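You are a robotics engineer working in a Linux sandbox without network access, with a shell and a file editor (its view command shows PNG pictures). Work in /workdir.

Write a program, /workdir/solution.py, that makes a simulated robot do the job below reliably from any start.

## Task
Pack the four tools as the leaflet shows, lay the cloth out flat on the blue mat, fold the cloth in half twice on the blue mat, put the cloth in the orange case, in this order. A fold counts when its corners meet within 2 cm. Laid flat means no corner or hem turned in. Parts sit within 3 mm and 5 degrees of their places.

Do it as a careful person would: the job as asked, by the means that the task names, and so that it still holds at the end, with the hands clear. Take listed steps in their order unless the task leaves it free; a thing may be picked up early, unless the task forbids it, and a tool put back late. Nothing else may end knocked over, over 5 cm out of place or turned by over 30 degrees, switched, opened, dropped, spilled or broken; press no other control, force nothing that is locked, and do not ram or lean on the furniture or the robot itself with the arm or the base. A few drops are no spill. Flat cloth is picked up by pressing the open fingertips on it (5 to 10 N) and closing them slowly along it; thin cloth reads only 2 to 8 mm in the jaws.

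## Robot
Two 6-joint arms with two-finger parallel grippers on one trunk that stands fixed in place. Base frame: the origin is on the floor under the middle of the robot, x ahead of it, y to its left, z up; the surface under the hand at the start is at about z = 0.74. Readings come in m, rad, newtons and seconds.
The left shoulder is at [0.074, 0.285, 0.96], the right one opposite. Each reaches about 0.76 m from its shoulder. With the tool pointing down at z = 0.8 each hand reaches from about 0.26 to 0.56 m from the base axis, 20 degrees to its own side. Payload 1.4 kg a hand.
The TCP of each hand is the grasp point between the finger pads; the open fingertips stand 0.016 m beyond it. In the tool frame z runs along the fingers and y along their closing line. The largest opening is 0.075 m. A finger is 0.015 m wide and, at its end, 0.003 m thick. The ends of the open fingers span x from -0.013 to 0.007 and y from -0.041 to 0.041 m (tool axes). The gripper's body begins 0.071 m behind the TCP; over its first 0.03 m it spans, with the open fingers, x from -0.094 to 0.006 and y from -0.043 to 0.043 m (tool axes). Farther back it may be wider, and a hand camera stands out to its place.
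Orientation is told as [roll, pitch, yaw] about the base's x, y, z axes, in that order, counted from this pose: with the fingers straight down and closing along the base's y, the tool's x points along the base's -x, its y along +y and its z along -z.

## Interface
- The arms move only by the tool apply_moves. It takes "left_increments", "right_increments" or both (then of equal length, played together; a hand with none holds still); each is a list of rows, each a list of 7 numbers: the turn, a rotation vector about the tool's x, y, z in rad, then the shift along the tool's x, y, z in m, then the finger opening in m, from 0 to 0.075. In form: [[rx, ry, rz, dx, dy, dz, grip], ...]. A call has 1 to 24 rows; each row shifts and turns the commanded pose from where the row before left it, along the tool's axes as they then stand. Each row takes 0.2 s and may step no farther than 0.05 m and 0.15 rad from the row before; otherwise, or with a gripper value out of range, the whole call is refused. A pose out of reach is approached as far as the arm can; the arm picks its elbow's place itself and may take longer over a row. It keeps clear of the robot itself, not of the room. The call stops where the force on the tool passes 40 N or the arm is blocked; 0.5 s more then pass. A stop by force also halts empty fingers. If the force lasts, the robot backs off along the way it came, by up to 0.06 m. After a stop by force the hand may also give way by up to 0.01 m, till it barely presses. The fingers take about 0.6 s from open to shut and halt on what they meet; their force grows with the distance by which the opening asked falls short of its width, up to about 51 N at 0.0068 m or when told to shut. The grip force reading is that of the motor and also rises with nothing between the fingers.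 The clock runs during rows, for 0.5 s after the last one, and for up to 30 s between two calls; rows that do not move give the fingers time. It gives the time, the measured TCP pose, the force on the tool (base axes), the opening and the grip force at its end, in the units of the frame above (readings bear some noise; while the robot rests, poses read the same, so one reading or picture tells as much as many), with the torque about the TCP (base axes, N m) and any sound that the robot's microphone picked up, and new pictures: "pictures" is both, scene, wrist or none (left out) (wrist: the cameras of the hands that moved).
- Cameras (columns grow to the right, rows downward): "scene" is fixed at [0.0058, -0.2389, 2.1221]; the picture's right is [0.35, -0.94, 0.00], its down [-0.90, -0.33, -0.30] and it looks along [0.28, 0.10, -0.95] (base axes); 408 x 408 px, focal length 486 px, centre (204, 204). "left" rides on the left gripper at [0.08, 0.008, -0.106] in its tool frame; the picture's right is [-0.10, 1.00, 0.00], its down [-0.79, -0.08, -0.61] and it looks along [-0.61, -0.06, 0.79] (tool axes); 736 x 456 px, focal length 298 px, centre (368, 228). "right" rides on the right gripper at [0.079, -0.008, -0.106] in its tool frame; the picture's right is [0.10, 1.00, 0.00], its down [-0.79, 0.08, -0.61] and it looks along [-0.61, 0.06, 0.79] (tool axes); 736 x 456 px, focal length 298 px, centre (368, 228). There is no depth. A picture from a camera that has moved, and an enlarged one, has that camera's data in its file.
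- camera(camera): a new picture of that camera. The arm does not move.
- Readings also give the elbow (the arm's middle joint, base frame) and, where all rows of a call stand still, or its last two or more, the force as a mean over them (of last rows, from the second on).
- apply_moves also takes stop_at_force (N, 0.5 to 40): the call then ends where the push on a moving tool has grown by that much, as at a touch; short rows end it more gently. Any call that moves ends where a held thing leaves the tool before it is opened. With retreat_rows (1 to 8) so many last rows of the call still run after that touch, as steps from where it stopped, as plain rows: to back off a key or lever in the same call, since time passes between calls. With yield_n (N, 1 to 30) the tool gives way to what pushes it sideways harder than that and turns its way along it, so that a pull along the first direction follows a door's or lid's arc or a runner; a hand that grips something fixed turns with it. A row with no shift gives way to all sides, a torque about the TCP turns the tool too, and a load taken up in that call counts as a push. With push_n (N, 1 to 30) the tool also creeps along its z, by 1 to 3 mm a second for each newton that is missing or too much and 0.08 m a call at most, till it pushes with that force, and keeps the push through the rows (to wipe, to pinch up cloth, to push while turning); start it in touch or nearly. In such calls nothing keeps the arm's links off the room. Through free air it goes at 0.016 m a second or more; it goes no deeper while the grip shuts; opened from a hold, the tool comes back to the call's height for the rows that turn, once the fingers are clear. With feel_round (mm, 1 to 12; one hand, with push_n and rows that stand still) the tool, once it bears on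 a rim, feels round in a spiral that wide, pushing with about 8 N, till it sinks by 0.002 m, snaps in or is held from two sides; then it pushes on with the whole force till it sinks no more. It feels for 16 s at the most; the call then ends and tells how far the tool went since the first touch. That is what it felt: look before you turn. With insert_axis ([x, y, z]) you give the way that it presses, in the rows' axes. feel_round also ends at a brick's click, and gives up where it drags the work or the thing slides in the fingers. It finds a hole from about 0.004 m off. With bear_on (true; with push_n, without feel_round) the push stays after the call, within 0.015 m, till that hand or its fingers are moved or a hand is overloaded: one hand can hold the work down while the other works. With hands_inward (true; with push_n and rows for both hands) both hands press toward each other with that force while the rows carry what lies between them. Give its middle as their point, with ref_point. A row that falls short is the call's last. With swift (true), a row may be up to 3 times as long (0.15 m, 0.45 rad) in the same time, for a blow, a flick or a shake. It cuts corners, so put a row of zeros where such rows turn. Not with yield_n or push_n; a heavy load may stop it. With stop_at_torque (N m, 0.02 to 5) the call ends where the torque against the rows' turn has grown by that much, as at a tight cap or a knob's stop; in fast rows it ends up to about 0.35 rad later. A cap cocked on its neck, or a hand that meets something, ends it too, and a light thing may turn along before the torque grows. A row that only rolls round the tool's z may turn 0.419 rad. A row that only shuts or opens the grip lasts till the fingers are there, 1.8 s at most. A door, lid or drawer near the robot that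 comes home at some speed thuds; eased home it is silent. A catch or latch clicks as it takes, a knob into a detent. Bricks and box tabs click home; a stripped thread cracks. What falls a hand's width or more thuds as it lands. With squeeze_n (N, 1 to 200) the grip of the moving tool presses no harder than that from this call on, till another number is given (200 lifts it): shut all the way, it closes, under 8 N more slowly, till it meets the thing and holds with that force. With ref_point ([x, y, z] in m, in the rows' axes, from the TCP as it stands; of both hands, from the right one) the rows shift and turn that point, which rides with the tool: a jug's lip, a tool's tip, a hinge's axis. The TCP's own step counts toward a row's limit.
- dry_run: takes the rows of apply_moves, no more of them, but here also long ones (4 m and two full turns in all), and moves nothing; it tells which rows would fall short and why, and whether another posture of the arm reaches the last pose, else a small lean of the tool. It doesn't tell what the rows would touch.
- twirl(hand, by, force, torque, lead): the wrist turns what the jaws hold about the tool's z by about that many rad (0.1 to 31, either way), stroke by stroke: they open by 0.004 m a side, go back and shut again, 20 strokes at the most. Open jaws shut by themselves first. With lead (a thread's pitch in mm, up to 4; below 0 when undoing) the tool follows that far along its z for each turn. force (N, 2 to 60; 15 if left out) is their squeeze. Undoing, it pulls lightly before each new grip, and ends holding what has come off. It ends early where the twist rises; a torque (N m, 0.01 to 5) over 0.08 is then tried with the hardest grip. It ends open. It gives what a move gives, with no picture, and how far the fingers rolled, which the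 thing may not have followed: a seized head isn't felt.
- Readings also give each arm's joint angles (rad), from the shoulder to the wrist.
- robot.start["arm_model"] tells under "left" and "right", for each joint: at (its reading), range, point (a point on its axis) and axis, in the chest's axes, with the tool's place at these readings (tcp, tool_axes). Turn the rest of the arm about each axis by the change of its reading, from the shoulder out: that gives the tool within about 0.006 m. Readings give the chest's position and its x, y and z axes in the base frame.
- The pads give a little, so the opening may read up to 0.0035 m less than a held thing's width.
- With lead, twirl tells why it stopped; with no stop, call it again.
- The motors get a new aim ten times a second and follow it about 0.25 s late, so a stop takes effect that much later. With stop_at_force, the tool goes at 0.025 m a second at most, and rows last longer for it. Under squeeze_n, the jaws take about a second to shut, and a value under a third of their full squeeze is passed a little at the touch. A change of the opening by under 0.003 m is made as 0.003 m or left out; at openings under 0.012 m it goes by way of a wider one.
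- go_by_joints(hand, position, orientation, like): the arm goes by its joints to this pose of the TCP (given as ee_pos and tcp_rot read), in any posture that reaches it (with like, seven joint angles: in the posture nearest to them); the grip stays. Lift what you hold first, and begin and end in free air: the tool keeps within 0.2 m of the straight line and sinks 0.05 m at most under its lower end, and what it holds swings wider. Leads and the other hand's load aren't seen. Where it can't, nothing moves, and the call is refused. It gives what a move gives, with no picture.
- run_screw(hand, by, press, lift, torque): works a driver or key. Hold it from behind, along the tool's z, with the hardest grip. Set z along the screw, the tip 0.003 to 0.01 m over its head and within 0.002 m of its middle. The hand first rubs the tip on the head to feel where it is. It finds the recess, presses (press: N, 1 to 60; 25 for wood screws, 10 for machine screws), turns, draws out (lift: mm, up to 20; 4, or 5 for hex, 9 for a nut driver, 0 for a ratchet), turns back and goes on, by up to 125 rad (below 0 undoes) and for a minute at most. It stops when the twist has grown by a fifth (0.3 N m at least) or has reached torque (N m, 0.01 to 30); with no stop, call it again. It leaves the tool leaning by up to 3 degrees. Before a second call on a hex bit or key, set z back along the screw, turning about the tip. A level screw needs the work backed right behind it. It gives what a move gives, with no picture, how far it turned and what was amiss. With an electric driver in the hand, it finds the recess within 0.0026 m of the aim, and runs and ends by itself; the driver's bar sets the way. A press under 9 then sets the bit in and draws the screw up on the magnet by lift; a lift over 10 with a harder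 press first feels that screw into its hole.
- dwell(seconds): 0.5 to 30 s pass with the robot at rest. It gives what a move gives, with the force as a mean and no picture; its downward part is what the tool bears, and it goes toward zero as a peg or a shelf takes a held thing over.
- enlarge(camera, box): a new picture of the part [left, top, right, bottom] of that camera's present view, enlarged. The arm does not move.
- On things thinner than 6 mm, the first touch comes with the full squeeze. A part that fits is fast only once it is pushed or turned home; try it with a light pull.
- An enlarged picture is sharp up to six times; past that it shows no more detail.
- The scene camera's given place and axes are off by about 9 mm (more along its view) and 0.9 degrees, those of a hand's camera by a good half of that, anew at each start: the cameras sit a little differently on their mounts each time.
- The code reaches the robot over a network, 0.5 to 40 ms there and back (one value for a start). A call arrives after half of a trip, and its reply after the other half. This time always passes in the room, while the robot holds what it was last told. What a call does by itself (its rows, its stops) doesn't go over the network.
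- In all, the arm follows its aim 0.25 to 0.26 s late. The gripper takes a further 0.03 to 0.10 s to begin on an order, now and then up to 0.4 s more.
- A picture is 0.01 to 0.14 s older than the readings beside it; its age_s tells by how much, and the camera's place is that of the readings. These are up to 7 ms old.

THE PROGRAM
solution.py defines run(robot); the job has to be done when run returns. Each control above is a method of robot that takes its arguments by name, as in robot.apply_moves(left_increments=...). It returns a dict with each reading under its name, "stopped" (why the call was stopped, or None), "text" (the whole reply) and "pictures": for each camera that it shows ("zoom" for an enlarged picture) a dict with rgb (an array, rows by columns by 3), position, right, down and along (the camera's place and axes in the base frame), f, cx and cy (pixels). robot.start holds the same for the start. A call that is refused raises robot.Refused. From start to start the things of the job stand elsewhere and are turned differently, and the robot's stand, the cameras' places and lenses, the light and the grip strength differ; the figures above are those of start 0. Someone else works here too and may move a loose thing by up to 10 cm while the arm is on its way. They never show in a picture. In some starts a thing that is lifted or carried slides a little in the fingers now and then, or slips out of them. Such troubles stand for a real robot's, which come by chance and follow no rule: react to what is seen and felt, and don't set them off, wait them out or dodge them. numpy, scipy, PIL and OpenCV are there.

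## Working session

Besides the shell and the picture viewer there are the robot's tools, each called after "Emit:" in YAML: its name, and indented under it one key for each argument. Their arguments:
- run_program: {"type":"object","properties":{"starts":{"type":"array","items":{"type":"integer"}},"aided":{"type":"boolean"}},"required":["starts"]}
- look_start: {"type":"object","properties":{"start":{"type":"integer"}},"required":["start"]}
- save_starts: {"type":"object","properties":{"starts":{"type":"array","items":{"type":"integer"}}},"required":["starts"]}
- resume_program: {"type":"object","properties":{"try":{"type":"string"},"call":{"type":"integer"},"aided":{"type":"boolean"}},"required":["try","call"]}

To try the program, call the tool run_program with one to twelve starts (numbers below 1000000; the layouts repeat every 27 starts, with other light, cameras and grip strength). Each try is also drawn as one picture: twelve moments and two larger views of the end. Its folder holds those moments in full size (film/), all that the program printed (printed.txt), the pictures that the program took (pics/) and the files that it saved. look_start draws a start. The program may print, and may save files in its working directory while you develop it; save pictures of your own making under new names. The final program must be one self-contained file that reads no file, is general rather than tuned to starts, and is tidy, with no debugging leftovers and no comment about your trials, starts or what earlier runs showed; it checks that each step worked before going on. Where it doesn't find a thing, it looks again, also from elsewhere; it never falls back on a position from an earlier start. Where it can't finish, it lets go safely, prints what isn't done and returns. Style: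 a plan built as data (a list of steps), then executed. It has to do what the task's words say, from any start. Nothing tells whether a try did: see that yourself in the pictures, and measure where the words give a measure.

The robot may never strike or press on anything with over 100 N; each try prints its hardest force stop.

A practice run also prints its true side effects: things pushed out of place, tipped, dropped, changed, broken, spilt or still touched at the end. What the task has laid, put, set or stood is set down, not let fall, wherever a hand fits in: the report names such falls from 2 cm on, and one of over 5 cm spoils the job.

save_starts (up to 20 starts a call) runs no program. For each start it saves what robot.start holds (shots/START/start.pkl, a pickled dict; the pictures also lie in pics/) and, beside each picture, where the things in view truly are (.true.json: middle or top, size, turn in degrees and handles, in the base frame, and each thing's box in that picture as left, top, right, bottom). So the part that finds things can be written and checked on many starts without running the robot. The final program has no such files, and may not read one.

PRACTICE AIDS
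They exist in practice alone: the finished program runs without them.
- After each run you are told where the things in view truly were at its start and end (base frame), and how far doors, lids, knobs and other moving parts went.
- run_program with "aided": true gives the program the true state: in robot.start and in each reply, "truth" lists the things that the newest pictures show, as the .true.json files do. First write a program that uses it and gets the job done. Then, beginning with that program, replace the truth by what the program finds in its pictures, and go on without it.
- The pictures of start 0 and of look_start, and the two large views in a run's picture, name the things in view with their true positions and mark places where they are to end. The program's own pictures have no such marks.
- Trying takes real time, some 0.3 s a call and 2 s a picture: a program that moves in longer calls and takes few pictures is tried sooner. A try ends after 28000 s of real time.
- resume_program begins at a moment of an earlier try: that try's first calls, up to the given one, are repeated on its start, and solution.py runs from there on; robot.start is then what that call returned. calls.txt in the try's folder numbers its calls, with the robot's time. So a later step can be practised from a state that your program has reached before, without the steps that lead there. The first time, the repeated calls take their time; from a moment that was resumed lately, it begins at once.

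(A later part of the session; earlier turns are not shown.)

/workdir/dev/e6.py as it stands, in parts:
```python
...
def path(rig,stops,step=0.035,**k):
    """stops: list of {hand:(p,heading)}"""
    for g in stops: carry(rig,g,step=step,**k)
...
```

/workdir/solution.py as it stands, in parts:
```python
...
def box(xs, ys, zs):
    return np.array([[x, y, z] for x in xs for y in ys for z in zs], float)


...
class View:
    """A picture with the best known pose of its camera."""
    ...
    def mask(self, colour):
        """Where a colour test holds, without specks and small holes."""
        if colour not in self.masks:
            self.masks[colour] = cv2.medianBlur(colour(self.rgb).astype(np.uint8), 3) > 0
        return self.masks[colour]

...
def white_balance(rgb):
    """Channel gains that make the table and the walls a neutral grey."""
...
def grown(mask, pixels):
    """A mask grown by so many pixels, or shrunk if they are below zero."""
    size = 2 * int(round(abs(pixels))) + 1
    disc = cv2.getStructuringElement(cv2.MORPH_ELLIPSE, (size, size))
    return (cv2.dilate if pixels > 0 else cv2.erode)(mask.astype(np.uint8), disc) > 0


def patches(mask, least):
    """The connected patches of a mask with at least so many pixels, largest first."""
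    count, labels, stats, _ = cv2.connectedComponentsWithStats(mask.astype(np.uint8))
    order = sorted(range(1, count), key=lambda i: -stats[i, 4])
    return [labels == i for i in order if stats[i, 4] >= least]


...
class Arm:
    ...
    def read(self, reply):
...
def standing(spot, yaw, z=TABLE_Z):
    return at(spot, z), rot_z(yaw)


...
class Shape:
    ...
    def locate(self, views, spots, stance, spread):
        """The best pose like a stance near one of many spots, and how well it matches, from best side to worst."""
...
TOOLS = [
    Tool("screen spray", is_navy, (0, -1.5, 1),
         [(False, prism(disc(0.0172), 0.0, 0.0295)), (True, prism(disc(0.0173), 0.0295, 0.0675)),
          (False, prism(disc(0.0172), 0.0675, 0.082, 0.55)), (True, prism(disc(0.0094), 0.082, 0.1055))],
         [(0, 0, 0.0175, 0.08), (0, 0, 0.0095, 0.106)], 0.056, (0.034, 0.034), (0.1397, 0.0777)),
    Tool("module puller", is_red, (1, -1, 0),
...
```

```bash
cd /workdir/dev; cat src/50_things.py; sed -n 1,60p src/20_vision.py; tail -45 ../runs/077_start511/calls.txt | cut -c1-150
```

```text
# -------------------------------------------------- the tools and their case

FLOOR_Z, FOAM_Z, RIM_Z = 0.744, 0.772, 0.776
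STANDING = np.diag([0.02, 0.02, 0.0005, 0.001, 0.001, 0.5])
LYING = np.diag([0.02, 0.02, 0.002, 0.03, 0.03, 0.5])


def disc(radius):
    return radius * along(np.linspace(0, 2 * np.pi, 24, endpoint=False))


def prism(ring, low, high, taper=1.0):
    return np.vstack([at(ring, low), at(taper * ring, high)])


def rounded(solid, radius):
    return (solid[:, None] + radius * unit(box(*[(-1, 0, 1)] * 3))).reshape(-1, 3)


def standing(spot, yaw, z=TABLE_Z):
    return at(spot, z), rot_z(yaw)


def is_upright(pose):
    return pose[1][2, 2] > 0.9


def chained(first, second):
    """The pose that second, given in the frame of the pose first, has in the frame that first is given in."""
    return first[0] + turned(first[1], second[0]), first[1] @ second[1]


def inverted(pose):
    R = pose[1].swapaxes(-1, -2)
    return -turned(R, pose[0]), R


def beyond_hull(pixels, corners):
    """How far pixels lie outside the convex hull of some corners."""
    hull = corners[cv2.convexHull(corners.astype(np.float32), returnPoints=False)[:, 0]]
    normals = -left_of(unit(np.roll(hull, -1, 0) - hull))
    return (pixels @ normals.T - (hull * normals).sum(1)).max(1)


class Shape:
    """A thing that is known by its colour.

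    Each of its layers, from the bottom up, tells whether it has that colour, and shows where all its solids show.
    It stands at about one of its yaws, or lies in about one of its rests.
    """

    def __init__(self, name, colour, shade, layers, yaws, marks=None):
        self.name, self.colour, self.shade, self.layers, self.yaws = name, colour, np.array(shade, float), layers, yaws
        self.painted = [solids[0] for coloured, *solids in layers if coloured]
        self.marks, self.rests = self.painted if marks is None else marks, []

    def back_to_front(self, view, pose):
        return self.layers

    def beyond(self, view, pixels, pose):
        """How far pixels lie outside the coloured part."""
        distance = np.full(len(pixels), 1e3)
        for coloured, *solids in self.back_to_front(view, pose):
            solids = [np.maximum(carried(solid, *pose), [-9, -9, view.level]) for solid in solids]
            gap = np.max([beyond_hull(pixels, view.pixels(solid)) for solid in solids], 0)
            distance = np.minimum(distance, gap) if coloured else np.maximum(distance, -gap)
        return distance

    def border(self, view):
        """The pixels at which the colour ends."""
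        points, normals = outline(view.mask(self.colour) & ~view.blocked, 2, holes=True)
        offsets = np.arange(-3, 3.1, 0.5)
        line = points[:, None] + offsets[:, None] * normals[:, None]
        shift, _ = steepest(view.sample(view.rgb, line) @ self.shade, offsets)
        return (points + shift[:, None] * normals)[view.free(line).all(1)]

    def fit(self, views, pose, spread, reach=8.0):
        """The pose near a given one that fits the views best; the columns of spread are likely twists from it."""
        def moved(shares):
            twist = spread @ shares
            return pose[0] + twist[:3], exp_rot(twist[3:]) @ pose[1]

        def misfit(shares):
            return np.concatenate([self.beyond(view, border, moved(shares)) for view, border in zip(views, borders)])

        borders = [self.border(view) for view in views]
        borders = [border[np.abs(self.beyond(view, border, pose)) < 2.5 * reach] for view, border in zip(views, borders)]
        shares, prior = np.zeros(spread.shape[1]), np.eye(spread.shape[1])
        for scale in np.r_[np.geomspace(reach, 0.8, 8), 0.8, 0.8]:
            errors = misfit(shares)
            slopes = np.array([misfit(shares + 0.02 * way) - errors for way in prior]).T / 0.02
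            weights = 1 / (1 + (errors / scale) ** 2) ** 2 / (2 * scale) ** 2
            shares -= np.linalg.solve(slopes.T @ (slopes * weights[:, None]) + prior, slopes.T @ (weights * errors) + shares)
        return moved(shares)

    def match(self, views, pose):
        """How well the colour covers what it should in each view and nothing near it, from zero to one."""
        scores = []
        for view in views:
            corners = view.pixels(carried(np.vstack(self.painted), *pose))
            low, high = np.clip([corners.min(0) - 4, corners.max(0) + 4], 0, view.size)
            pixels = box(*np.linspace(low, high, 90).T, (0,))[:, :2]
            distance, seen = self.beyond(view, pixels, pose), view.sample(view.mask(self.colour), pixels) > 0.5
            near = view.free(pixels) & (distance < 8) & (np.abs(distance) > 0.7)
            scores.append((near & seen & (distance < 0)).sum() / max((near & (seen | (distance < 0))).sum(), 60))
        return np.array(scores)

    def locate(self, views, spots, stance, spread):
        """The best pose like a stance near one of many spots, and how well it matches, from best side to worst."""
        def colour_at(points, spots):
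            points = carried(points, *stance) + at(spots, TABLE_Z)[:, None]
            return np.mean([view.sample(view.mask(self.colour), view.pixels(points)) for view in views], 0)

        middles = np.concatenate([np.tile(mark.mean(0), (len(mark[::1 + len(mark) // 12]), 1)) for mark in self.marks])
        offsets = np.concatenate([mark[::1 + len(mark) // 12] for mark in self.marks]) - middles
        near, size = spots[colour_at(np.unique(middles, axis=0), spots).max(1) > 0.3 / len(views)], norm(offsets).max()
        if not len(near):
            return None, np.zeros(len(views))
        votes = (colour_at(middles + 0.55 * offsets, near) - colour_at(middles + 1.4 * offsets + 0.008 * unit(offsets), near)).mean(1)
        best = (votes > votes.max() - 0.05) & (norm(near - near[votes.argmax()]) < 0.08)
        pose = chained(standing(near[best].mean(0), 0.0), stance)
        for reach in size * np.array([400, 130, 30]):
            slid = [(pose[0] + shift * at(pose[1][:, 0], 0.0), pose[1]) for shift in np.linspace(-1, 1, 5) * reach / 700]
            pose = self.fit(views, max(slid, key=lambda pose: self.match(views, pose).sum()), spread, 4 + reach)
        return pose, np.sort(self.match(views, pose))[::-1]

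    def find(self, views, spots):
        """The thing's pose near one of many spots, or None if it is not seen well from two sides."""
        found = [self.locate(views, spots, standing((0, 0), yaw, 0.0), STANDING) for yaw in self.yaws]
        if max(scores[1] for _, scores in found) < 0.75:
            found += [(pose, 0.85 * scores) for pose, scores in (self.locate(views, spots, rest, LYING) for rest in self.rests)]
        pose, scores = max(found, key=lambda candidate: candidate[1].sum())
        DBG.log("find", self.name, pose and (np.round(scores, 2), round(pose[1][2, 2], 1), DBG.off(self.name, pose)))  #dbg
        return pose if scores[0] > 0.65 and scores[1] > 0.55 else None


class Tool(Shape):
    """A tool whose foot is its frame's origin and whose longer side lies along x.

    Its body is made of rounded boxes (half length, half breadth, radius, top); it is gripped at a height where it
    has the given length and breadth. The pocket is its place in the case.
    """

    def __init__(self, name, colour, shade, layers, body, height, widths, pocket):
        self.round = widths[0] == widths[1]
        super().__init__(name, colour, shade, layers, [0.0] if self.round else np.radians([0, 45, 90, 135]))
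        self.body, self.height, self.widths = body, height, widths
        self.pocket = standing(pocket, 0.0, FLOOR_Z - TABLE_Z)
        self.solids = [prism(disc(r) if r else rectangle((x, y)), 0.0, top) for x, y, r, top in body]
        self.points = np.vstack([LATTICE @ box((-x - r, x + r), (-y - r, y + r), (0, top)) for x, y, r, top in body])
        for roll, yaw in itertools.product([np.pi / 2, 0.0][:2 - self.round], np.arange(8) * np.pi / 4):
            R = rot_z(yaw) @ rot_y(np.pi / 2) @ rot_z(roll)
            self.rests.append((-(self.points @ R[2]).min() * UP - height * R[:, 2], R))

    def back_to_front(self, view, pose):
        return sorted(self.layers, key=lambda layer: -abs(layer[1][:, 2].mean() - (view.p - pose[0]) @ pose[1][:, 2]))

    def blocks(self, pose):
        p, R = pose
        if is_upright(pose):
            return [Block((*p[:2], bearing(R[:, 0])), (x, y), p[2] + top, radius=r) for x, y, r, top in self.body]
        points = carried(self.points, *pose)
        half = np.ptp(points @ rot_z(bearing(R[:, 2])), axis=0)[:2] / 2
        return [Block((*points.mean(0)[:2], bearing(R[:, 2])), half, points[:, 2].max())]


TOOLS = [
    Tool("screen spray", is_navy, (0, -1.5, 1),
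         [(False, prism(disc(0.0172), 0.0, 0.0295)), (True, prism(disc(0.0173), 0.0295, 0.0675)),
          (False, prism(disc(0.0172), 0.0675, 0.082, 0.55)), (True, prism(disc(0.0094), 0.082, 0.1055))],
         [(0, 0, 0.0175, 0.08), (0, 0, 0.0095, 0.106)], 0.056, (0.034, 0.034), (0.1397, 0.0777)),
    Tool("module puller", is_red, (1, -1, 0),
         [(False, prism(rectangle((0.025, 0.016)), 0.0, 0.0144)), (True, prism(rectangle((0.0085, 0.0058)), 0.0144, 0.047)),
          (True, rounded(prism(rectangle((0.0257, 0.0053)), 0.051, 0.060), 0.004))],
         [(0.025, 0.016, 0, 0.014), (0.03, 0.0095, 0, 0.064)], 0.056, (0.060, 0.018), (0.1397, 0.0194)),
    Tool("dusting brush", is_green, (-1, 1, 0),
         [(True, prism(rectangle((0.020, 0.006)), 0.0, 0.0575)), (False, prism(rectangle((0.0205, 0.0065)), 0.0575, 0.09))],
         [(0.0205, 0.0065, 0, 0.09)], 0.058, (0.041, 0.013), (0.1397, -0.0338)),
    Tool("pocket torch", is_purple, (0, -1, 1),
         [(False, prism(disc(0.013), 0.0, 0.030, 0.8)), (True, prism(disc(0.010), 0.030, 0.080)),
          (False, prism(disc(0.0058), 0.080, 0.084))],
         [(0, 0, 0.013, 0.084)], 0.062, (0.020, 0.020), (0.1397, -0.0795)),
]

# The case's origin lies under the middle of its free floor; its foam insert lies toward +x.
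CASE = Shape("service case", is_orange, (1, 0, -1),
             [(True, box((-0.106, 0.180), (-0.106, 0.106), (0.0, 0.036))),
              (False, box((0.102, 0.176), (-0.102, 0.102), (0.004, 0.032)), box((-0.102, 0.176), (-0.102, 0.102), (0.036,)))],
             np.radians([-20, 0, 20]), [prism(disc(0.12), 0.004, 0.004)])
CASE_WALLS = (((0.037, 0.104), (0.143, 0.002), RIM_Z), ((0.037, -0.104), (0.143, 0.002), RIM_Z),
              ((-0.104, 0), (0.002, 0.106), RIM_Z), ((0.178, 0), (0.002, 0.106), RIM_Z), ((0.139, 0), (0.037, 0.102), FOAM_Z))

# The leaflet is known by the orange drawings on its leaning face.
LEAFLET_HALF, LEAFLET_TOP, LEAFLET_LEAN = (0.0965, 0.21), 1.005, 0.61
LEAFLET = Shape("case leaflet", is_orange, (1, 0, -1), [
    (True, np.array([[rise * np.sin(LEAFLET_LEAN) - LEAFLET_HALF[0], y, rise * np.cos(LEAFLET_LEAN)] for y, rise in drawing]))
    for drawing in (((-0.163, 0.020), (-0.090, 0.020), (-0.092, 0.093), (-0.166, 0.093)),
                    ((0.092, 0.053), (0.047, 0.096), (-0.040, 0.083), (0.023, 0.025)),
                    ((0.210, 0.195), (0.190, 0.218), (0.125, 0.212), (0.166, 0.175)))], np.radians([-10, 0, 10]))


# ---------------------------------------------------------------- pictures

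class View:
    """A picture with the best known pose of its camera."""

    def __init__(self, picture, gain=None):
        rgb = picture["rgb"].astype(np.float32)
        self.gain = white_balance(rgb) if gain is None else gain
        self.rgb = cv2.GaussianBlur(rgb * self.gain, (0, 0), 0.7)
        self.size = np.array(rgb.shape[1::-1])
        self.f = float(picture["f"])
        self.centre = np.array([picture["cx"], picture["cy"]], float) - 0.5
        self.p = np.array(picture["position"], float)
        self.R = Rotation.from_matrix(np.array([picture[k] for k in ("right", "down", "along")]).T).as_matrix()
        self.blocked, self.masks, self.level = np.zeros(rgb.shape[:2], bool), {}, 0.0

    def behind(self, solids, level=0.0):
        """The same view for a thing that some solids hide, as something does whatever of it lies below a level."""
        view = copy.copy(self)
        view.blocked, view.level = self.blocked | grown(self.shadow(solids), 2), level
        return view

    def mask(self, colour):
        """Where a colour test holds, without specks and small holes."""
        if colour not in self.masks:
            self.masks[colour] = cv2.medianBlur(colour(self.rgb).astype(np.uint8), 3) > 0
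        return self.masks[colour]

    def pixels(self, points):
        x = (np.asarray(points) - self.p) @ self.R
        return self.f * x[..., :2] / np.maximum(x[..., 2:], 1e-3) + self.centre

    def sight(self, pixels):
        """Lines of sight in the camera's axes, with a depth of one."""
        return at((np.asarray(pixels, float) - self.centre) / self.f, 1.0)

    def on_level(self, pixels, z):
        rays = self.sight(pixels) @ self.R.T
        return self.p + rays * ((z - self.p[2]) / np.minimum(rays[..., 2], -1e-3))[..., None]

    def sample(self, image, pixels, outside=0.0):
        where = [pixels[..., 1], pixels[..., 0]]
        if image.ndim == 3:
            return np.stack([self.sample(image[..., k], pixels, outside) for k in range(image.shape[2])], -1)
        return ndimage.map_coordinates(image.view(np.uint8) if image.dtype == bool else image, where,
                                       output=np.float32, order=1, cval=outside)

    def free(self, pixels):
        return self.sample(self.blocked, pixels, 1.0) < 0.01

    def shadow(self, solids):
        """The mask of the pixels that convex solids cover."""
        mask = np.zeros(self.size[::-1], np.uint8)
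        for solid in solids:
            depth = (solid - self.p) @ self.R[:, 2] - 0.005
            front, back = np.flatnonzero(depth > 0), np.flatnonzero(depth <= 0)
            cuts = [solid[i] + (solid[j] - solid[i]) * depth[i] / (depth[i] - depth[j]) for i in front for j in back]
            if len(front):
                corners = np.clip(self.pixels(np.vstack([solid[front]] + cuts)), -3e4, 3e4)
                cv2.fillConvexPoly(mask, cv2.convexHull(np.round(corners).astype(np.int32)), 1)
276 387.1 s camera
277 393.7 s apply_moves
278 393.8 s camera
279 394.8 s apply_moves
280 395.5 s apply_moves
281 396.4 s apply_moves
282 398.7 s apply_moves
283 398.7 s camera
284 400.7 s apply_moves
285 400.8 s camera
286 402.7 s apply_moves
287 404.7 s apply_moves
288 404.8 s camera
289 406.6 s apply_moves
290 406.6 s camera
291 411.2 s apply_moves
292 411.2 s camera
293 413.3 s apply_moves
294 413.3 s camera
295 416.5 s apply_moves
296 416.6 s camera
297 423.2 s apply_moves
298 423.2 s camera
299 424.2 s apply_moves
300 425.0 s apply_moves
301 425.9 s apply_moves
302 428.2 s apply_moves
303 428.2 s camera
304 430.2 s apply_moves
305 430.2 s camera
306 432.2 s apply_moves
307 434.3 s apply_moves
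308 434.3 s camera
309 436.1 s apply_moves
310 436.2 s camera
311 440.8 s apply_moves
312 440.8 s camera
313 442.9 s apply_moves
314 442.9 s camera
315 446.1 s apply_moves
316 446.2 s camera
317 452.6 s apply_moves
318 452.7 s camera
319 453.6 s apply_moves
320 454.4 s apply_moves
```

```bash
cd /workdir/dev; ls *.py | tr '\n' ' '; cat > q_navy.py <<'E'
import sys, json, glob, numpy as np, cv2
sys.path.insert(0,'/workdir')
import solution as S
from PIL import Image
def load(f):
    d=json.load(open(f[:-4]+'.json')); d=d.get('camera',d); d['rgb']=np.array(Image.open(f).convert('RGB')); return d
fs=sorted(glob.glob('/workdir/runs/077_start506/pics/*_right.png'))
print(open(fs[-3][:-4]+'.json').read()[:500])
rows=[]
for f in [fs[i] for i in (13,14,15)]:
    v=S.View(load(f)); print(f, v.gain)
    im=np.clip(v.rgb*1.4,0,255).astype(np.uint8); m=im.copy(); m[v.mask(S.is_navy)]=(255,0,255)
    rows.append(np.hstack([im,m]))
Image.fromarray(np.vstack(rows)).save('/workdir/dev/q1.png')
E
python q_navy.py; grep -n "gain" src/*.py
```

```text
an1.py an2.py an3.py build.py e1.py e10.py e11.py e12.py e13.py e14.py e15.py e16.py e17.py e18.py e19.py e2.py e20.py e21.py e22.py e23.py e24.py e3.py e30.py e31.py e32.py e35.py e36.py e3b.py e4.py e43.py e44.py e4b.py e5.py e50.py e51.py e6.py e60.py e7.py e8.py e9.py ed.py final_077.py kin0.py lib0.py lib1.py lim.py mock.py mock2.py mont.py names.py p43.py q.py q1.py q10.py q11.py q12.py q13.py q14.py q15.py q16.py q17.py q18.py q19.py q2.py q20.py q21.py q22.py q23.py q24.py q25.py q26.py q27.py q3.py q30.py q31.py q32.py q33.py q34.py q35.py q36.py q37.py q38.py q39.py q4.py q40.py q41.py q42.py q43.py q44.py q45.py q46.py q47.py q48.py q49.py q5.py q50.py q51.py q52.py q53.py q54.py q55.py q56.py q57.py q58.py q59.py q6.py q60.py q7.py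 q8.py q9.py sol.py t1.py t2.py t20.py t21.py t22.py t23.py t3.py t30.py t31.py t32.py t33.py t4.py t5.py t6.py t7.py t8.py t9.py tools.py views.py wrap.py x0.py {"position": [0.2215, -0.2063, 1.1131], "right": [0.2411, 0.9697, 0.0394], "down": [0.3482, -0.1242, 0.9292], "along": [0.9059, -0.2103, -0.3676], "f": 297.6, "cx": 368.0, "cy": 228.0, "age_s": 0.027}
/workdir/runs/077_start506/pics/052_right.png [0.9354838 1.0121951 1.0614035]
/workdir/runs/077_start506/pics/055_right.png [0.92517   1.0106382 1.078853 ]
/workdir/runs/077_start506/pics/058_right.png [0.9166666 1.0078431 1.089109 ]
src/05_dbg.py:39:        d=dict(hand=hand,n=s.n,p=v.p,R=v.R,f=v.f,centre=v.centre,gain=v.gain,mat=s.rig.mat,truth=dict(s.truth))
src/20_vision.py:6:    def __init__(self, picture, gain=None):
src/20_vision.py:8:        self.gain = white_balance(rgb) if gain is None else gain
src/20_vision.py:9:        self.rgb = cv2.GaussianBlur(rgb * self.gain, (0, 0), 0.7)
src/20_vision.py:69:    """Channel gains that make the table and the walls a neutral grey."""
src/20_vision.py:72:    gain = np.ones(3, np.float32)
src/20_vision.py:74:        scaled = px * gain
src/20_vision.py:77:            gain = 1 / np.median(grey / grey.mean(1, keepdims=True), 0)
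src/20_vision.py:78:    return gain.astype(np.float32)
src/30_arm.py:29:        self.gain = camera.gain
src/40_rig.py:124:        view = View(picture, arm.gain)
src/70_cloth.py:94:    """Shut the pressing fingers; if the robot stops, press again before going on."""
src/70_cloth.py:202:    """Set pinched ridges down and spread them again."""
src/70_cloth.py:544:    """Lay the cloth out and smooth it, again and again if need be, till its outline is a whole square on the mat."""
src/75_fold.py:47:    """Lift the cloth by its middle line and lay it down doubled, at a slant that lets both hands get at it again."""
src/75_fold.py:130:def fold_again(rig):
src/80_plan.py:15:        Step("fold the cloth again", fold_again, 1, 20),
```

View /workdir/dev/q1.png

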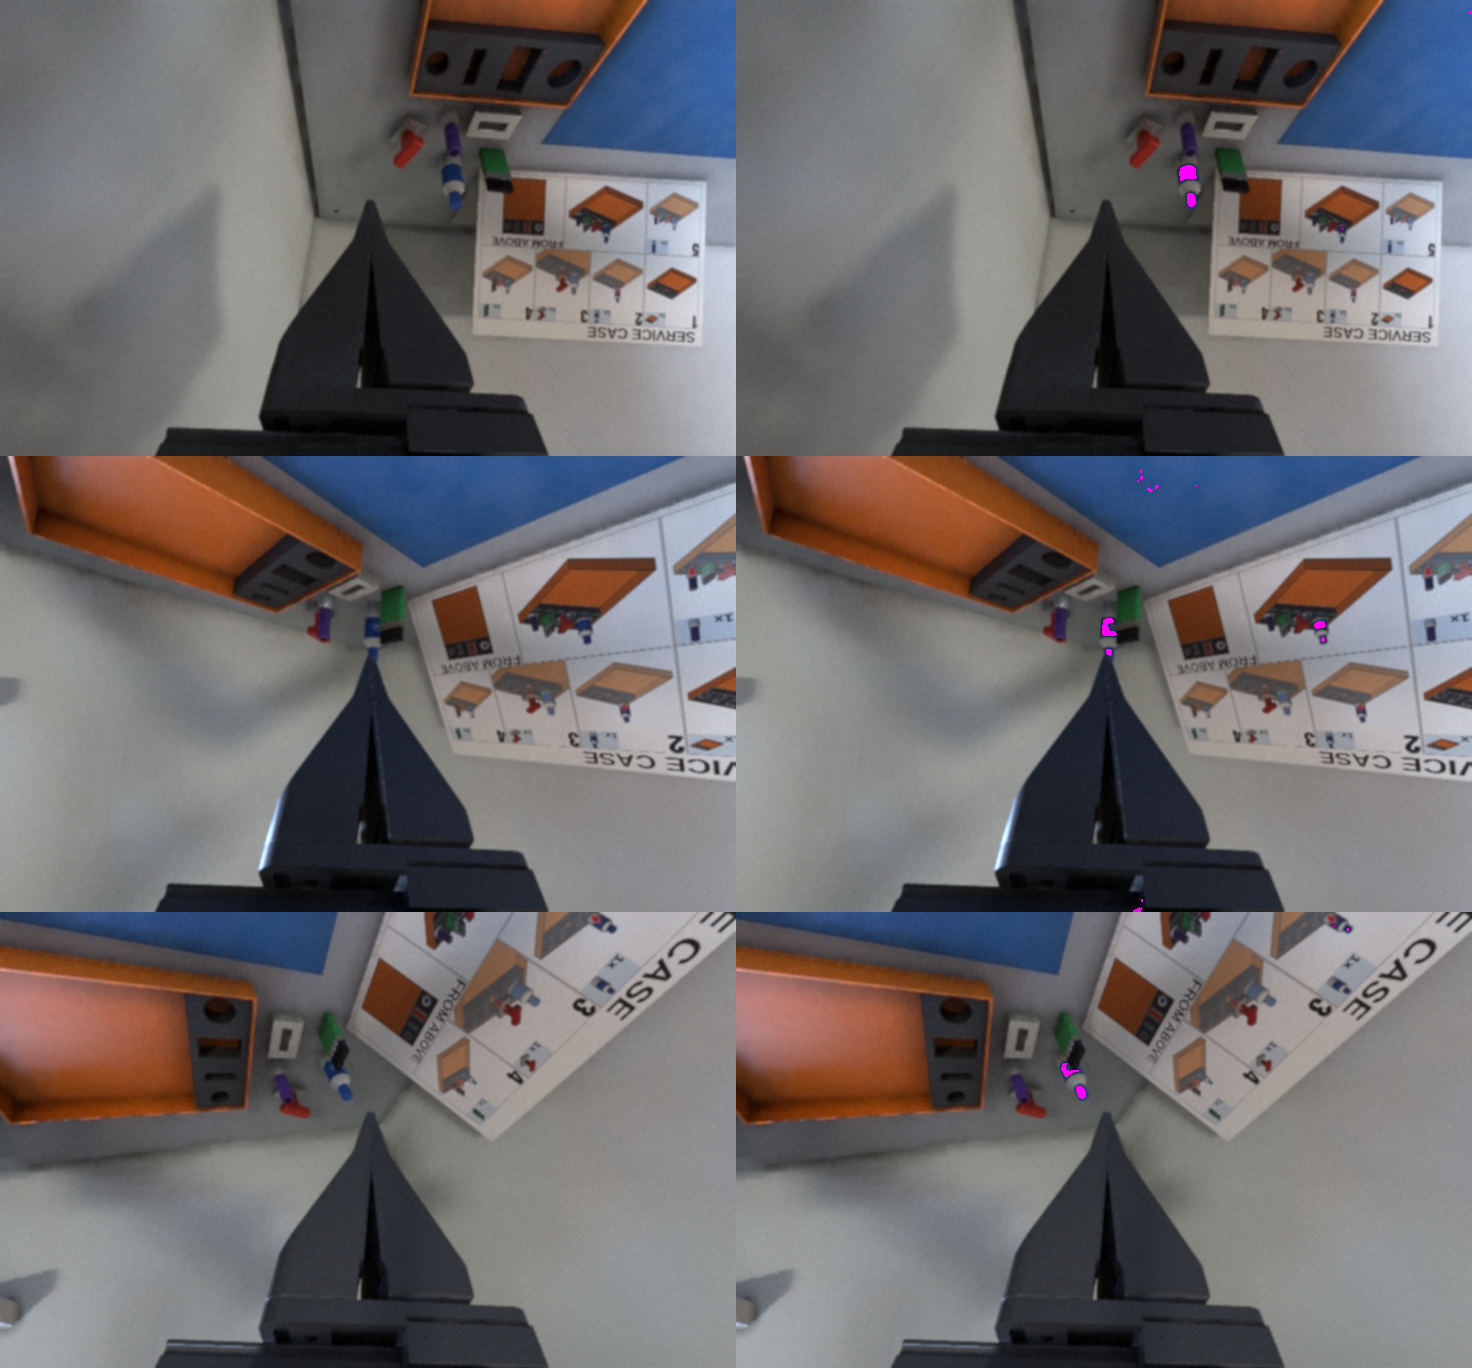

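```bash
cd /workdir/dev; sed -n 105,150p src/40_rig.py; sed -n 60,80p src/52_bench.py; cat > q_navy2.py <<'E'
import sys, json, glob, numpy as np, cv2
sys.path.insert(0,'/workdir')
import solution as S
from PIL import Image
def load(f):
    d=json.load(open(f[:-4]+'.json')); d['rgb']=np.array(Image.open(f).convert('RGB')); return d
R='/workdir/runs/077_start506/pics/'
g=S.View(load(R+'000_right.png')).gain; print('gain0',g)
fs=sorted(glob.glob(R+'*_right.png'))
spots=S.box(np.arange(0.35,0.8,0.005),np.arange(-0.6,-0.15,0.005),(0,))[:,:2]
T=S.TOOLS[0]
rows=[]
for f in fs[10:22]:
    out=[]
    for gain in (g,None):
        v=S.View(load(f),gain)
        pose,sc=T.locate([v],spots,S.standing((0,0),0.0,0.0),S.STANDING)
        out.append((None if pose is None else np.round(pose[0][:2],3),np.round(sc,2), int(v.mask(S.is_navy).sum())))
    print(f[-13:],out)
v=S.View(load(fs[13]),g)
im=np.clip(v.rgb*1.4,0,255).astype(np.uint8); m=im.copy(); m[v.mask(S.is_navy)]=(255,0,255)
v=S.View(load(fs[14]),g)
im2=np.clip(v.rgb*1.4,0,255).astype(np.uint8); m2=im2.copy(); m2[v.mask(S.is_navy)]=(255,0,255)
Image.fromarray(np.hstack([m,m2])).save('q1.png')
E
timeout 100 python q_navy2.py
```

```text
            tracks = {}
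            for hand, (p, R) in poses.items():
                arm = self.arms[hand]
                shift, turn = p - arm.pose[0], log_rot(R @ arm.pose[1].T)
                DBG.log("settle", hand, np.round(shift * 1000, 1), np.round(np.degrees(turn), 1))  #dbg
                if norm(shift) > within or norm(turn) > 20 * within:
                    share = min(0.9, 0.03 / (norm(shift) + 1e-9), 0.1 / (norm(turn) + 1e-9))
                    tracks[hand] = [(arm.command[0] + share * shift, exp_rot(share * turn) @ arm.command[1], arm.grip)]
            if not tracks:
                break
            self.follow(tracks)

    def look(self, hand, learn=True, closely=False):
        """A picture from a hand's camera, or of the fingertips closely; placed by the arm's model and by the mat."""
        arm = self.arms[hand]
        if closely:
            picture = self.call("enlarge", camera=hand, box=FINGERTIP_WINDOW)["pictures"]["zoom"]
        else:
            picture = self.call("camera", camera=hand)["pictures"][hand]
        view = View(picture, arm.gain)
        view.p, view.R, slopes = arm.camera(arm.q, arm.travel)
        other = self.arms[OTHER[hand]]
        links = [centre + box(*[(-radius, radius)] * 3) * 0.8 for centre, radius in zip(other.balls, BALL_RADII)]
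        solids = arm.solids(False) + other.solids(True) + links[len(HAND_BALLS):] + [PLATFORM]
        view.blocked = grown(view.shadow(solids), view.f / 45)
        if learn and not closely and self.mat is not None:
            before = view.p, view.R  #dbg
            evidence = register(view, self.mat, slopes @ arm.spread @ slopes.T + 2 * VIEW_SPREAD)
            DBG.log("register", hand, evidence is not None, np.round((view.p - before[0]) * 1000, 1), np.round(np.degrees(log_rot(view.R @ before[1].T)), 2))  #dbg
            if evidence:
                arm.learn(view, evidence)
        DBG.view(hand, view, picture)  #dbg
        return view

    def room(self, pose, balls, opening, blocks):
        """The least gap between an arm, in each of many postures, and some blocks."""
        p, R, count, gap = pose[0], pose[1], len(HAND_BALLS), np.ones(len(balls))
        for block in blocks:
            gaps = block.distance(balls[:, :-3]) - BALL_RADII[:-3]
            of_hand = gaps[:, :count].min(1)
            near = of_hand < 0.025 + opening / 2
            of_hand[near] = block.distance(carried(hand_points(round(opening * 1000)), p[near], R[near])).min(1)
            gap = np.min([gap, of_hand, gaps[:, count:].min(1)], 0)
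        return gap

    def gaps(self, postures, opening, skip=(), commands=None):
    fence(rig)
    for hand in SIDE:
        rig.look(hand)
    for hand in SIDE:
        calibrate_arm(rig, hand)
    anchor(rig)
    fence(rig)


def view_of(rig, view, shape, level=0.0, pose=None):
    """A view without what the known tools in front of a thing hide of it."""
    away = norm((pose or rig.poses[shape.name])[0][:2] - view.p[:2])
    front = [tool for tool in TOOLS if tool.name in rig.poses and tool is not shape
             and norm(rig.poses[tool.name][0][:2] - view.p[:2]) < away]
    return view.behind([carried(solid, *rig.poses[tool.name]) for tool in front for solid in tool.solids], level)


def search(rig, shapes, areas, least=2):
    """Look at parts of the table (middle, half size, height) till all the shapes are found. Gives poses and views."""
    views, poses, spots = [], {}, np.zeros((0, 2))
    rig.set_grip("right", 0.0)
gain0 [0.969697  1.0215054 1.0108695]
043_right.png [(None, array([0.]), 2), (array([ 0.623, -0.274]), array([0.03]), 515)]
046_right.png [(array([ 0.706, -0.34 ]), array([0.65]), 443), (array([ 0.706, -0.34 ]), array([0.71]), 476)]
050_right.png [(array([ 0.723, -0.349]), array([0.61]), 245), (array([ 0.722, -0.349]), array([0.73]), 314)]
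052_right.png [(array([ 0.708, -0.342]), array([0.63]), 262), (array([ 0.708, -0.341]), array([0.77]), 338)]
055_right.png [(array([ 0.631, -0.289]), array([0.3]), 229), (array([ 0.633, -0.292]), array([0.39]), 377)]
058_right.png [(array([ 0.669, -0.319]), array([0.31]), 127), (array([ 0.667, -0.318]), array([0.5]), 211)]
061_right.png [(array([ 0.705, -0.336]), array([0.5]), 182), (array([ 0.707, -0.335]), array([0.66]), 248)]
064_right.png [(None, array([0.]), 0), (None, array([0.]), 0)]
067_right.png [(array([ 0.813, -0.315]), array([0.57]), 102), (array([ 0.338, -0.182]), array([0.22]), 15255)]
071_right.png [(array([ 0.722, -0.349]), array([0.58]), 233), (array([ 0.722, -0.348]), array([0.74]), 312)]
074_right.png [(array([ 0.708, -0.34 ]), array([0.65]), 261), (array([ 0.709, -0.34 ]), array([0.76]), 325)]
076_right.png [(array([ 0.54 , -0.205]), array([0.16]), 159), (array([ 0.628, -0.288]), array([0.37]), 284)]
```

Emit:
save_starts:
  starts: [506]

```text
shots/506: start.pkl, pics/000_scene.true.json, pics/000_right.true.json, pics/000_left.true.json
```

```bash
cd /workdir; for d in runs/077_start5*; do f=$(ls -t $d/pics | tail -1); echo $d $(stat -c %y $d/pics/$f | cut -c12-19) $(stat -c %y $d/calls.txt | cut -c12-19) $(tail -1 $d/calls.txt | cut -d' ' -f1,2); done; stat -c '%y %n' dev/final_077.py runs/076* | tail -4; cd dev; cat > q_navy3.py <<'E'
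import sys, json, glob, numpy as np, cv2
sys.path.insert(0,'/workdir')
import solution as S
from PIL import Image
def load(f):
    d=json.load(open(f[:-4]+'.json')); d['rgb']=np.array(Image.open(f).convert('RGB')); return d
for st in range(500,512):
    R='/workdir/runs/077_start%d/pics/'%st
    g=S.View(load(R+'000_right.png')).gain
    fs=sorted(glob.glob(R+'*_right.png'))[1:16]
    mats=[];navs=[];gs=[]
    for f in fs:
        p=load(f); v=S.View(p,g); gs.append(S.white_balance(p['rgb'].astype(np.float32)))
        m=v.mask(S.is_mat)
        ps=S.patches(m,30)
        for q in ps:
            c=v.rgb[S.grown(q,-2)]
            if len(c)>5000: mats.append(np.r_[np.percentile(c[:,1]/c[:,2],[2,50]),np.median(c[:,0]/c[:,2])])
            elif 40<len(c)<900 and np.median(c[:,1]/c[:,2])<0.62: navs.append(np.r_[np.percentile(c[:,1]/c[:,2],[50,90]),np.median(c[:,0]/c[:,2])])
    print(st,np.round(g,2),np.round(np.median(gs,0),2),'mat',np.round(np.median(mats,0),3),'min',np.round(np.min(mats,0)[0],3),'navy',np.round(np.median(navs,0),3) if navs else None)
E
timeout 100 python q_navy3.py; sed -n 20,34p src/30_arm.py; sed -n 1,60p src/52_bench.py
```

```text
runs/077_start500 00:00:00 00:00:00 1188 2016.2
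runs/077_start501 00:00:00 00:00:00 544 862.9
runs/077_start502 00:00:00 00:00:00 899 1545.6
runs/077_start503 00:00:00 00:00:00 1244 2116.6
runs/077_start504 00:00:00 00:00:00 1266 1993.6
runs/077_start505 00:00:00 00:00:00 1241 2107.3
runs/077_start506 00:00:00 00:00:00 83 240.4
runs/077_start507 00:00:00 00:00:00 1054 1871.2
runs/077_start508 00:00:00 00:00:00 1051 1669.2
runs/077_start509 00:00:00 00:00:00 1268 2118.9
runs/077_start510 00:00:00 00:00:00 383 582.4
runs/077_start511 00:00:00 00:00:00 320 454.4
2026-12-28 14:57:36.992981448 +0000 runs/076_start127
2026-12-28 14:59:52.312986393 +0000 runs/076_start129
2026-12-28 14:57:45.300981751 +0000 runs/076_start130
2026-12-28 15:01:17.316989500 +0000 runs/076_start133
500 [0.94 1.02 1.05] [0.94 1.02 1.05] mat [0.646 0.664 0.417] min 0.635 navy [0.506 0.545 0.273]
501 [0.96 1.01 1.04] [0.96 1.01 1.04] mat [0.637 0.657 0.414] min 0.623 navy [0.531 0.557 0.31 ]
502 [0.9  1.   1.13] [0.9  1.   1.13] mat [0.629 0.665 0.421] min 0.579 navy [0.532 0.555 0.316]
503 [0.92 1.02 1.08] [0.92 1.02 1.07] mat [0.661 0.681 0.444] min 0.649 navy [0.522 0.553 0.294]
504 [0.95 1.01 1.05] [0.95 1.01 1.05] mat [0.649 0.671 0.426] min 0.603 navy [0.522 0.549 0.298]
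505 [1.   0.99 1.  ] [1.   0.99 1.01] mat [0.647 0.674 0.427] min 0.539 navy [0.524 0.556 0.297]
506 [0.97 1.02 1.01] [0.95 1.02 1.03] mat [0.627 0.653 0.398] min 0.606 navy [0.542 0.574 0.302]
507 [1. 1. 1.] [1. 1. 1.] mat [0.639 0.663 0.404] min 0.626 navy [0.525 0.585 0.301]
508 [0.96 1.01 1.03] [0.96 1.01 1.03] mat [0.661 0.682 0.443] min 0.655 navy [0.521 0.558 0.294]
509 [0.94 1.01 1.06] [0.95 1.02 1.04] mat [0.63  0.657 0.394] min 0.615 navy [0.489 0.522 0.26 ]
510 [0.98 1.02 1.  ] [0.98 1.02 1.  ] mat [0.637 0.657 0.411] min 0.63 navy [0.527 0.545 0.298]
511 [0.83 1.05 1.2 ] [0.83 1.05 1.19] mat [0.658 0.676 0.444] min 0.652 navy [0.513 0.53  0.281]
        self.spread = np.diag(MODEL_SPREAD ** 2)
        self.sightings = []
        self.load = None
        self.travel = np.zeros(6)
        self.q = None
        self.read(start)
        self.command, self.adrift = self.reading, False
        self.grip = min(self.opening, OPEN)
        camera = View(start["pictures"][hand])
        self.gain = camera.gain
        p, R = self.reading
        self.mount = R.T @ (camera.p - p), R.T @ camera.R

    def read(self, reply):
        hand = self.hand
# ------------------------------------------------------ getting to know the bench

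# Places (x, y to the hand's side, z) and attitudes (heading, tilt, spin) from which the mat shows an arm's errors.
CALIBRATION = [(0.41, 0.04, 0.90, 0.27, 0.50, -0.08), (0.35, 0.15, 0.90, 1.16, 0.52, 0.67), (0.36, 0.34, 0.89, -0.09, -0.21, 0.60),
               (0.30, 0.19, 0.95, 1.44, -0.10, 0.42), (0.50, 0.26, 0.95, 0.73, 0.24, 0.95), (0.39, 0.30, 0.90, 1.43, 0.63, -0.62)]


def anchor(rig):
    """Shift the frame, which hangs on the mat's rough pose, so that the shoulders lie where the robot has them."""
    left, right = (arm.model[BASE_SHIFT] for arm in rig.arms.values())
    shift, yaw = -at(left + right, 0.0) / 2, (left - right)[0] / norm(shoulder("left") - shoulder("right"))
    middle = (shoulder("left") + shoulder("right")) / 2
    move = middle + shift - rot_z(yaw) @ middle, rot_z(yaw)
    rig.mat = np.r_[chained(move, standing(rig.mat, 0.0))[0][:2], rig.mat[2] + yaw]
    for arm in rig.arms.values():
        arm.sightings = [(q, travel, *chained(move, (p, R)), *evidence) for q, travel, p, R, *evidence in arm.sightings]
        arm.refit()
    DBG.log("anchor", np.round(shift, 3), round(yaw, 3), np.round(rig.mat, 4))  #dbg


def fence(rig):
    """Keep the arms out of the walls and of the parts of the table that have not been looked at."""
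    def block(middle, half, top, **options):
        return Block((*place(rig.mat, middle), rig.mat[2]), half, top, **options)

    rig.blocks = {"walls": [block((0, -1.112), (1.5, 0.5), 3.0), block((0.99, 0), (0.5, 1.5), 3.0)],
                  "far left": [block((0, 0.62), (0.12, 0.1), 0.77), block((0, 0.9), (0.2, 0.16), 0.86)],
                  "holder": [block((0.16, -0.305), (0.022, 0.034), 0.758)],
                  LEAFLET.name: [block((0.32, 0), (0.1, 0.33), LEAFLET_TOP, lean=0.55)],
                  "unseen": [block((0.2, -0.45), (0.25, 0.24), 0.85)]}


def calibrate_arm(rig, hand):
    """Show the mat to a hand's camera from several places; if the views disagree, begin afresh with the last one."""
    (x, y, _), side, arm = rig.mat, SIDE[hand], rig.arms[hand]
    rig.park(OTHER[hand])
    for places, least in ((CALIBRATION, 6), (CALIBRATION[::-1], 4)):
        for ahead, aside, z, heading, tilt, spin in places:
            p = [ahead + 0.5 * (x - 0.41), 0.8 * y + side * aside, z]
            rig.travel({hand: (p, aim(-side * heading, tilt, 0, -side * spin), None)}, rest=1)
            rig.look(hand)
        if len(arm.sightings) >= least:
            return
        arm.sightings = []
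        arm.refit()
    raise Trouble("the %s hand's camera does not see the mat well" % hand)


def calibrate(rig):
    """Find the mat, and learn from views of it where the hands and their cameras truly are."""
    views = [View(picture) for picture in rig.robot.start["pictures"].values()]
    for hand in (*SIDE, None):
        rig.mat = find_mat(views)
        if rig.mat is not None:
            break
        if hand is None:
            raise Trouble("the mat is nowhere to be seen")
        rig.park(hand)
        views += [rig.look(hand), View(rig.call("camera", camera="scene")["pictures"]["scene"])]
    fence(rig)
```

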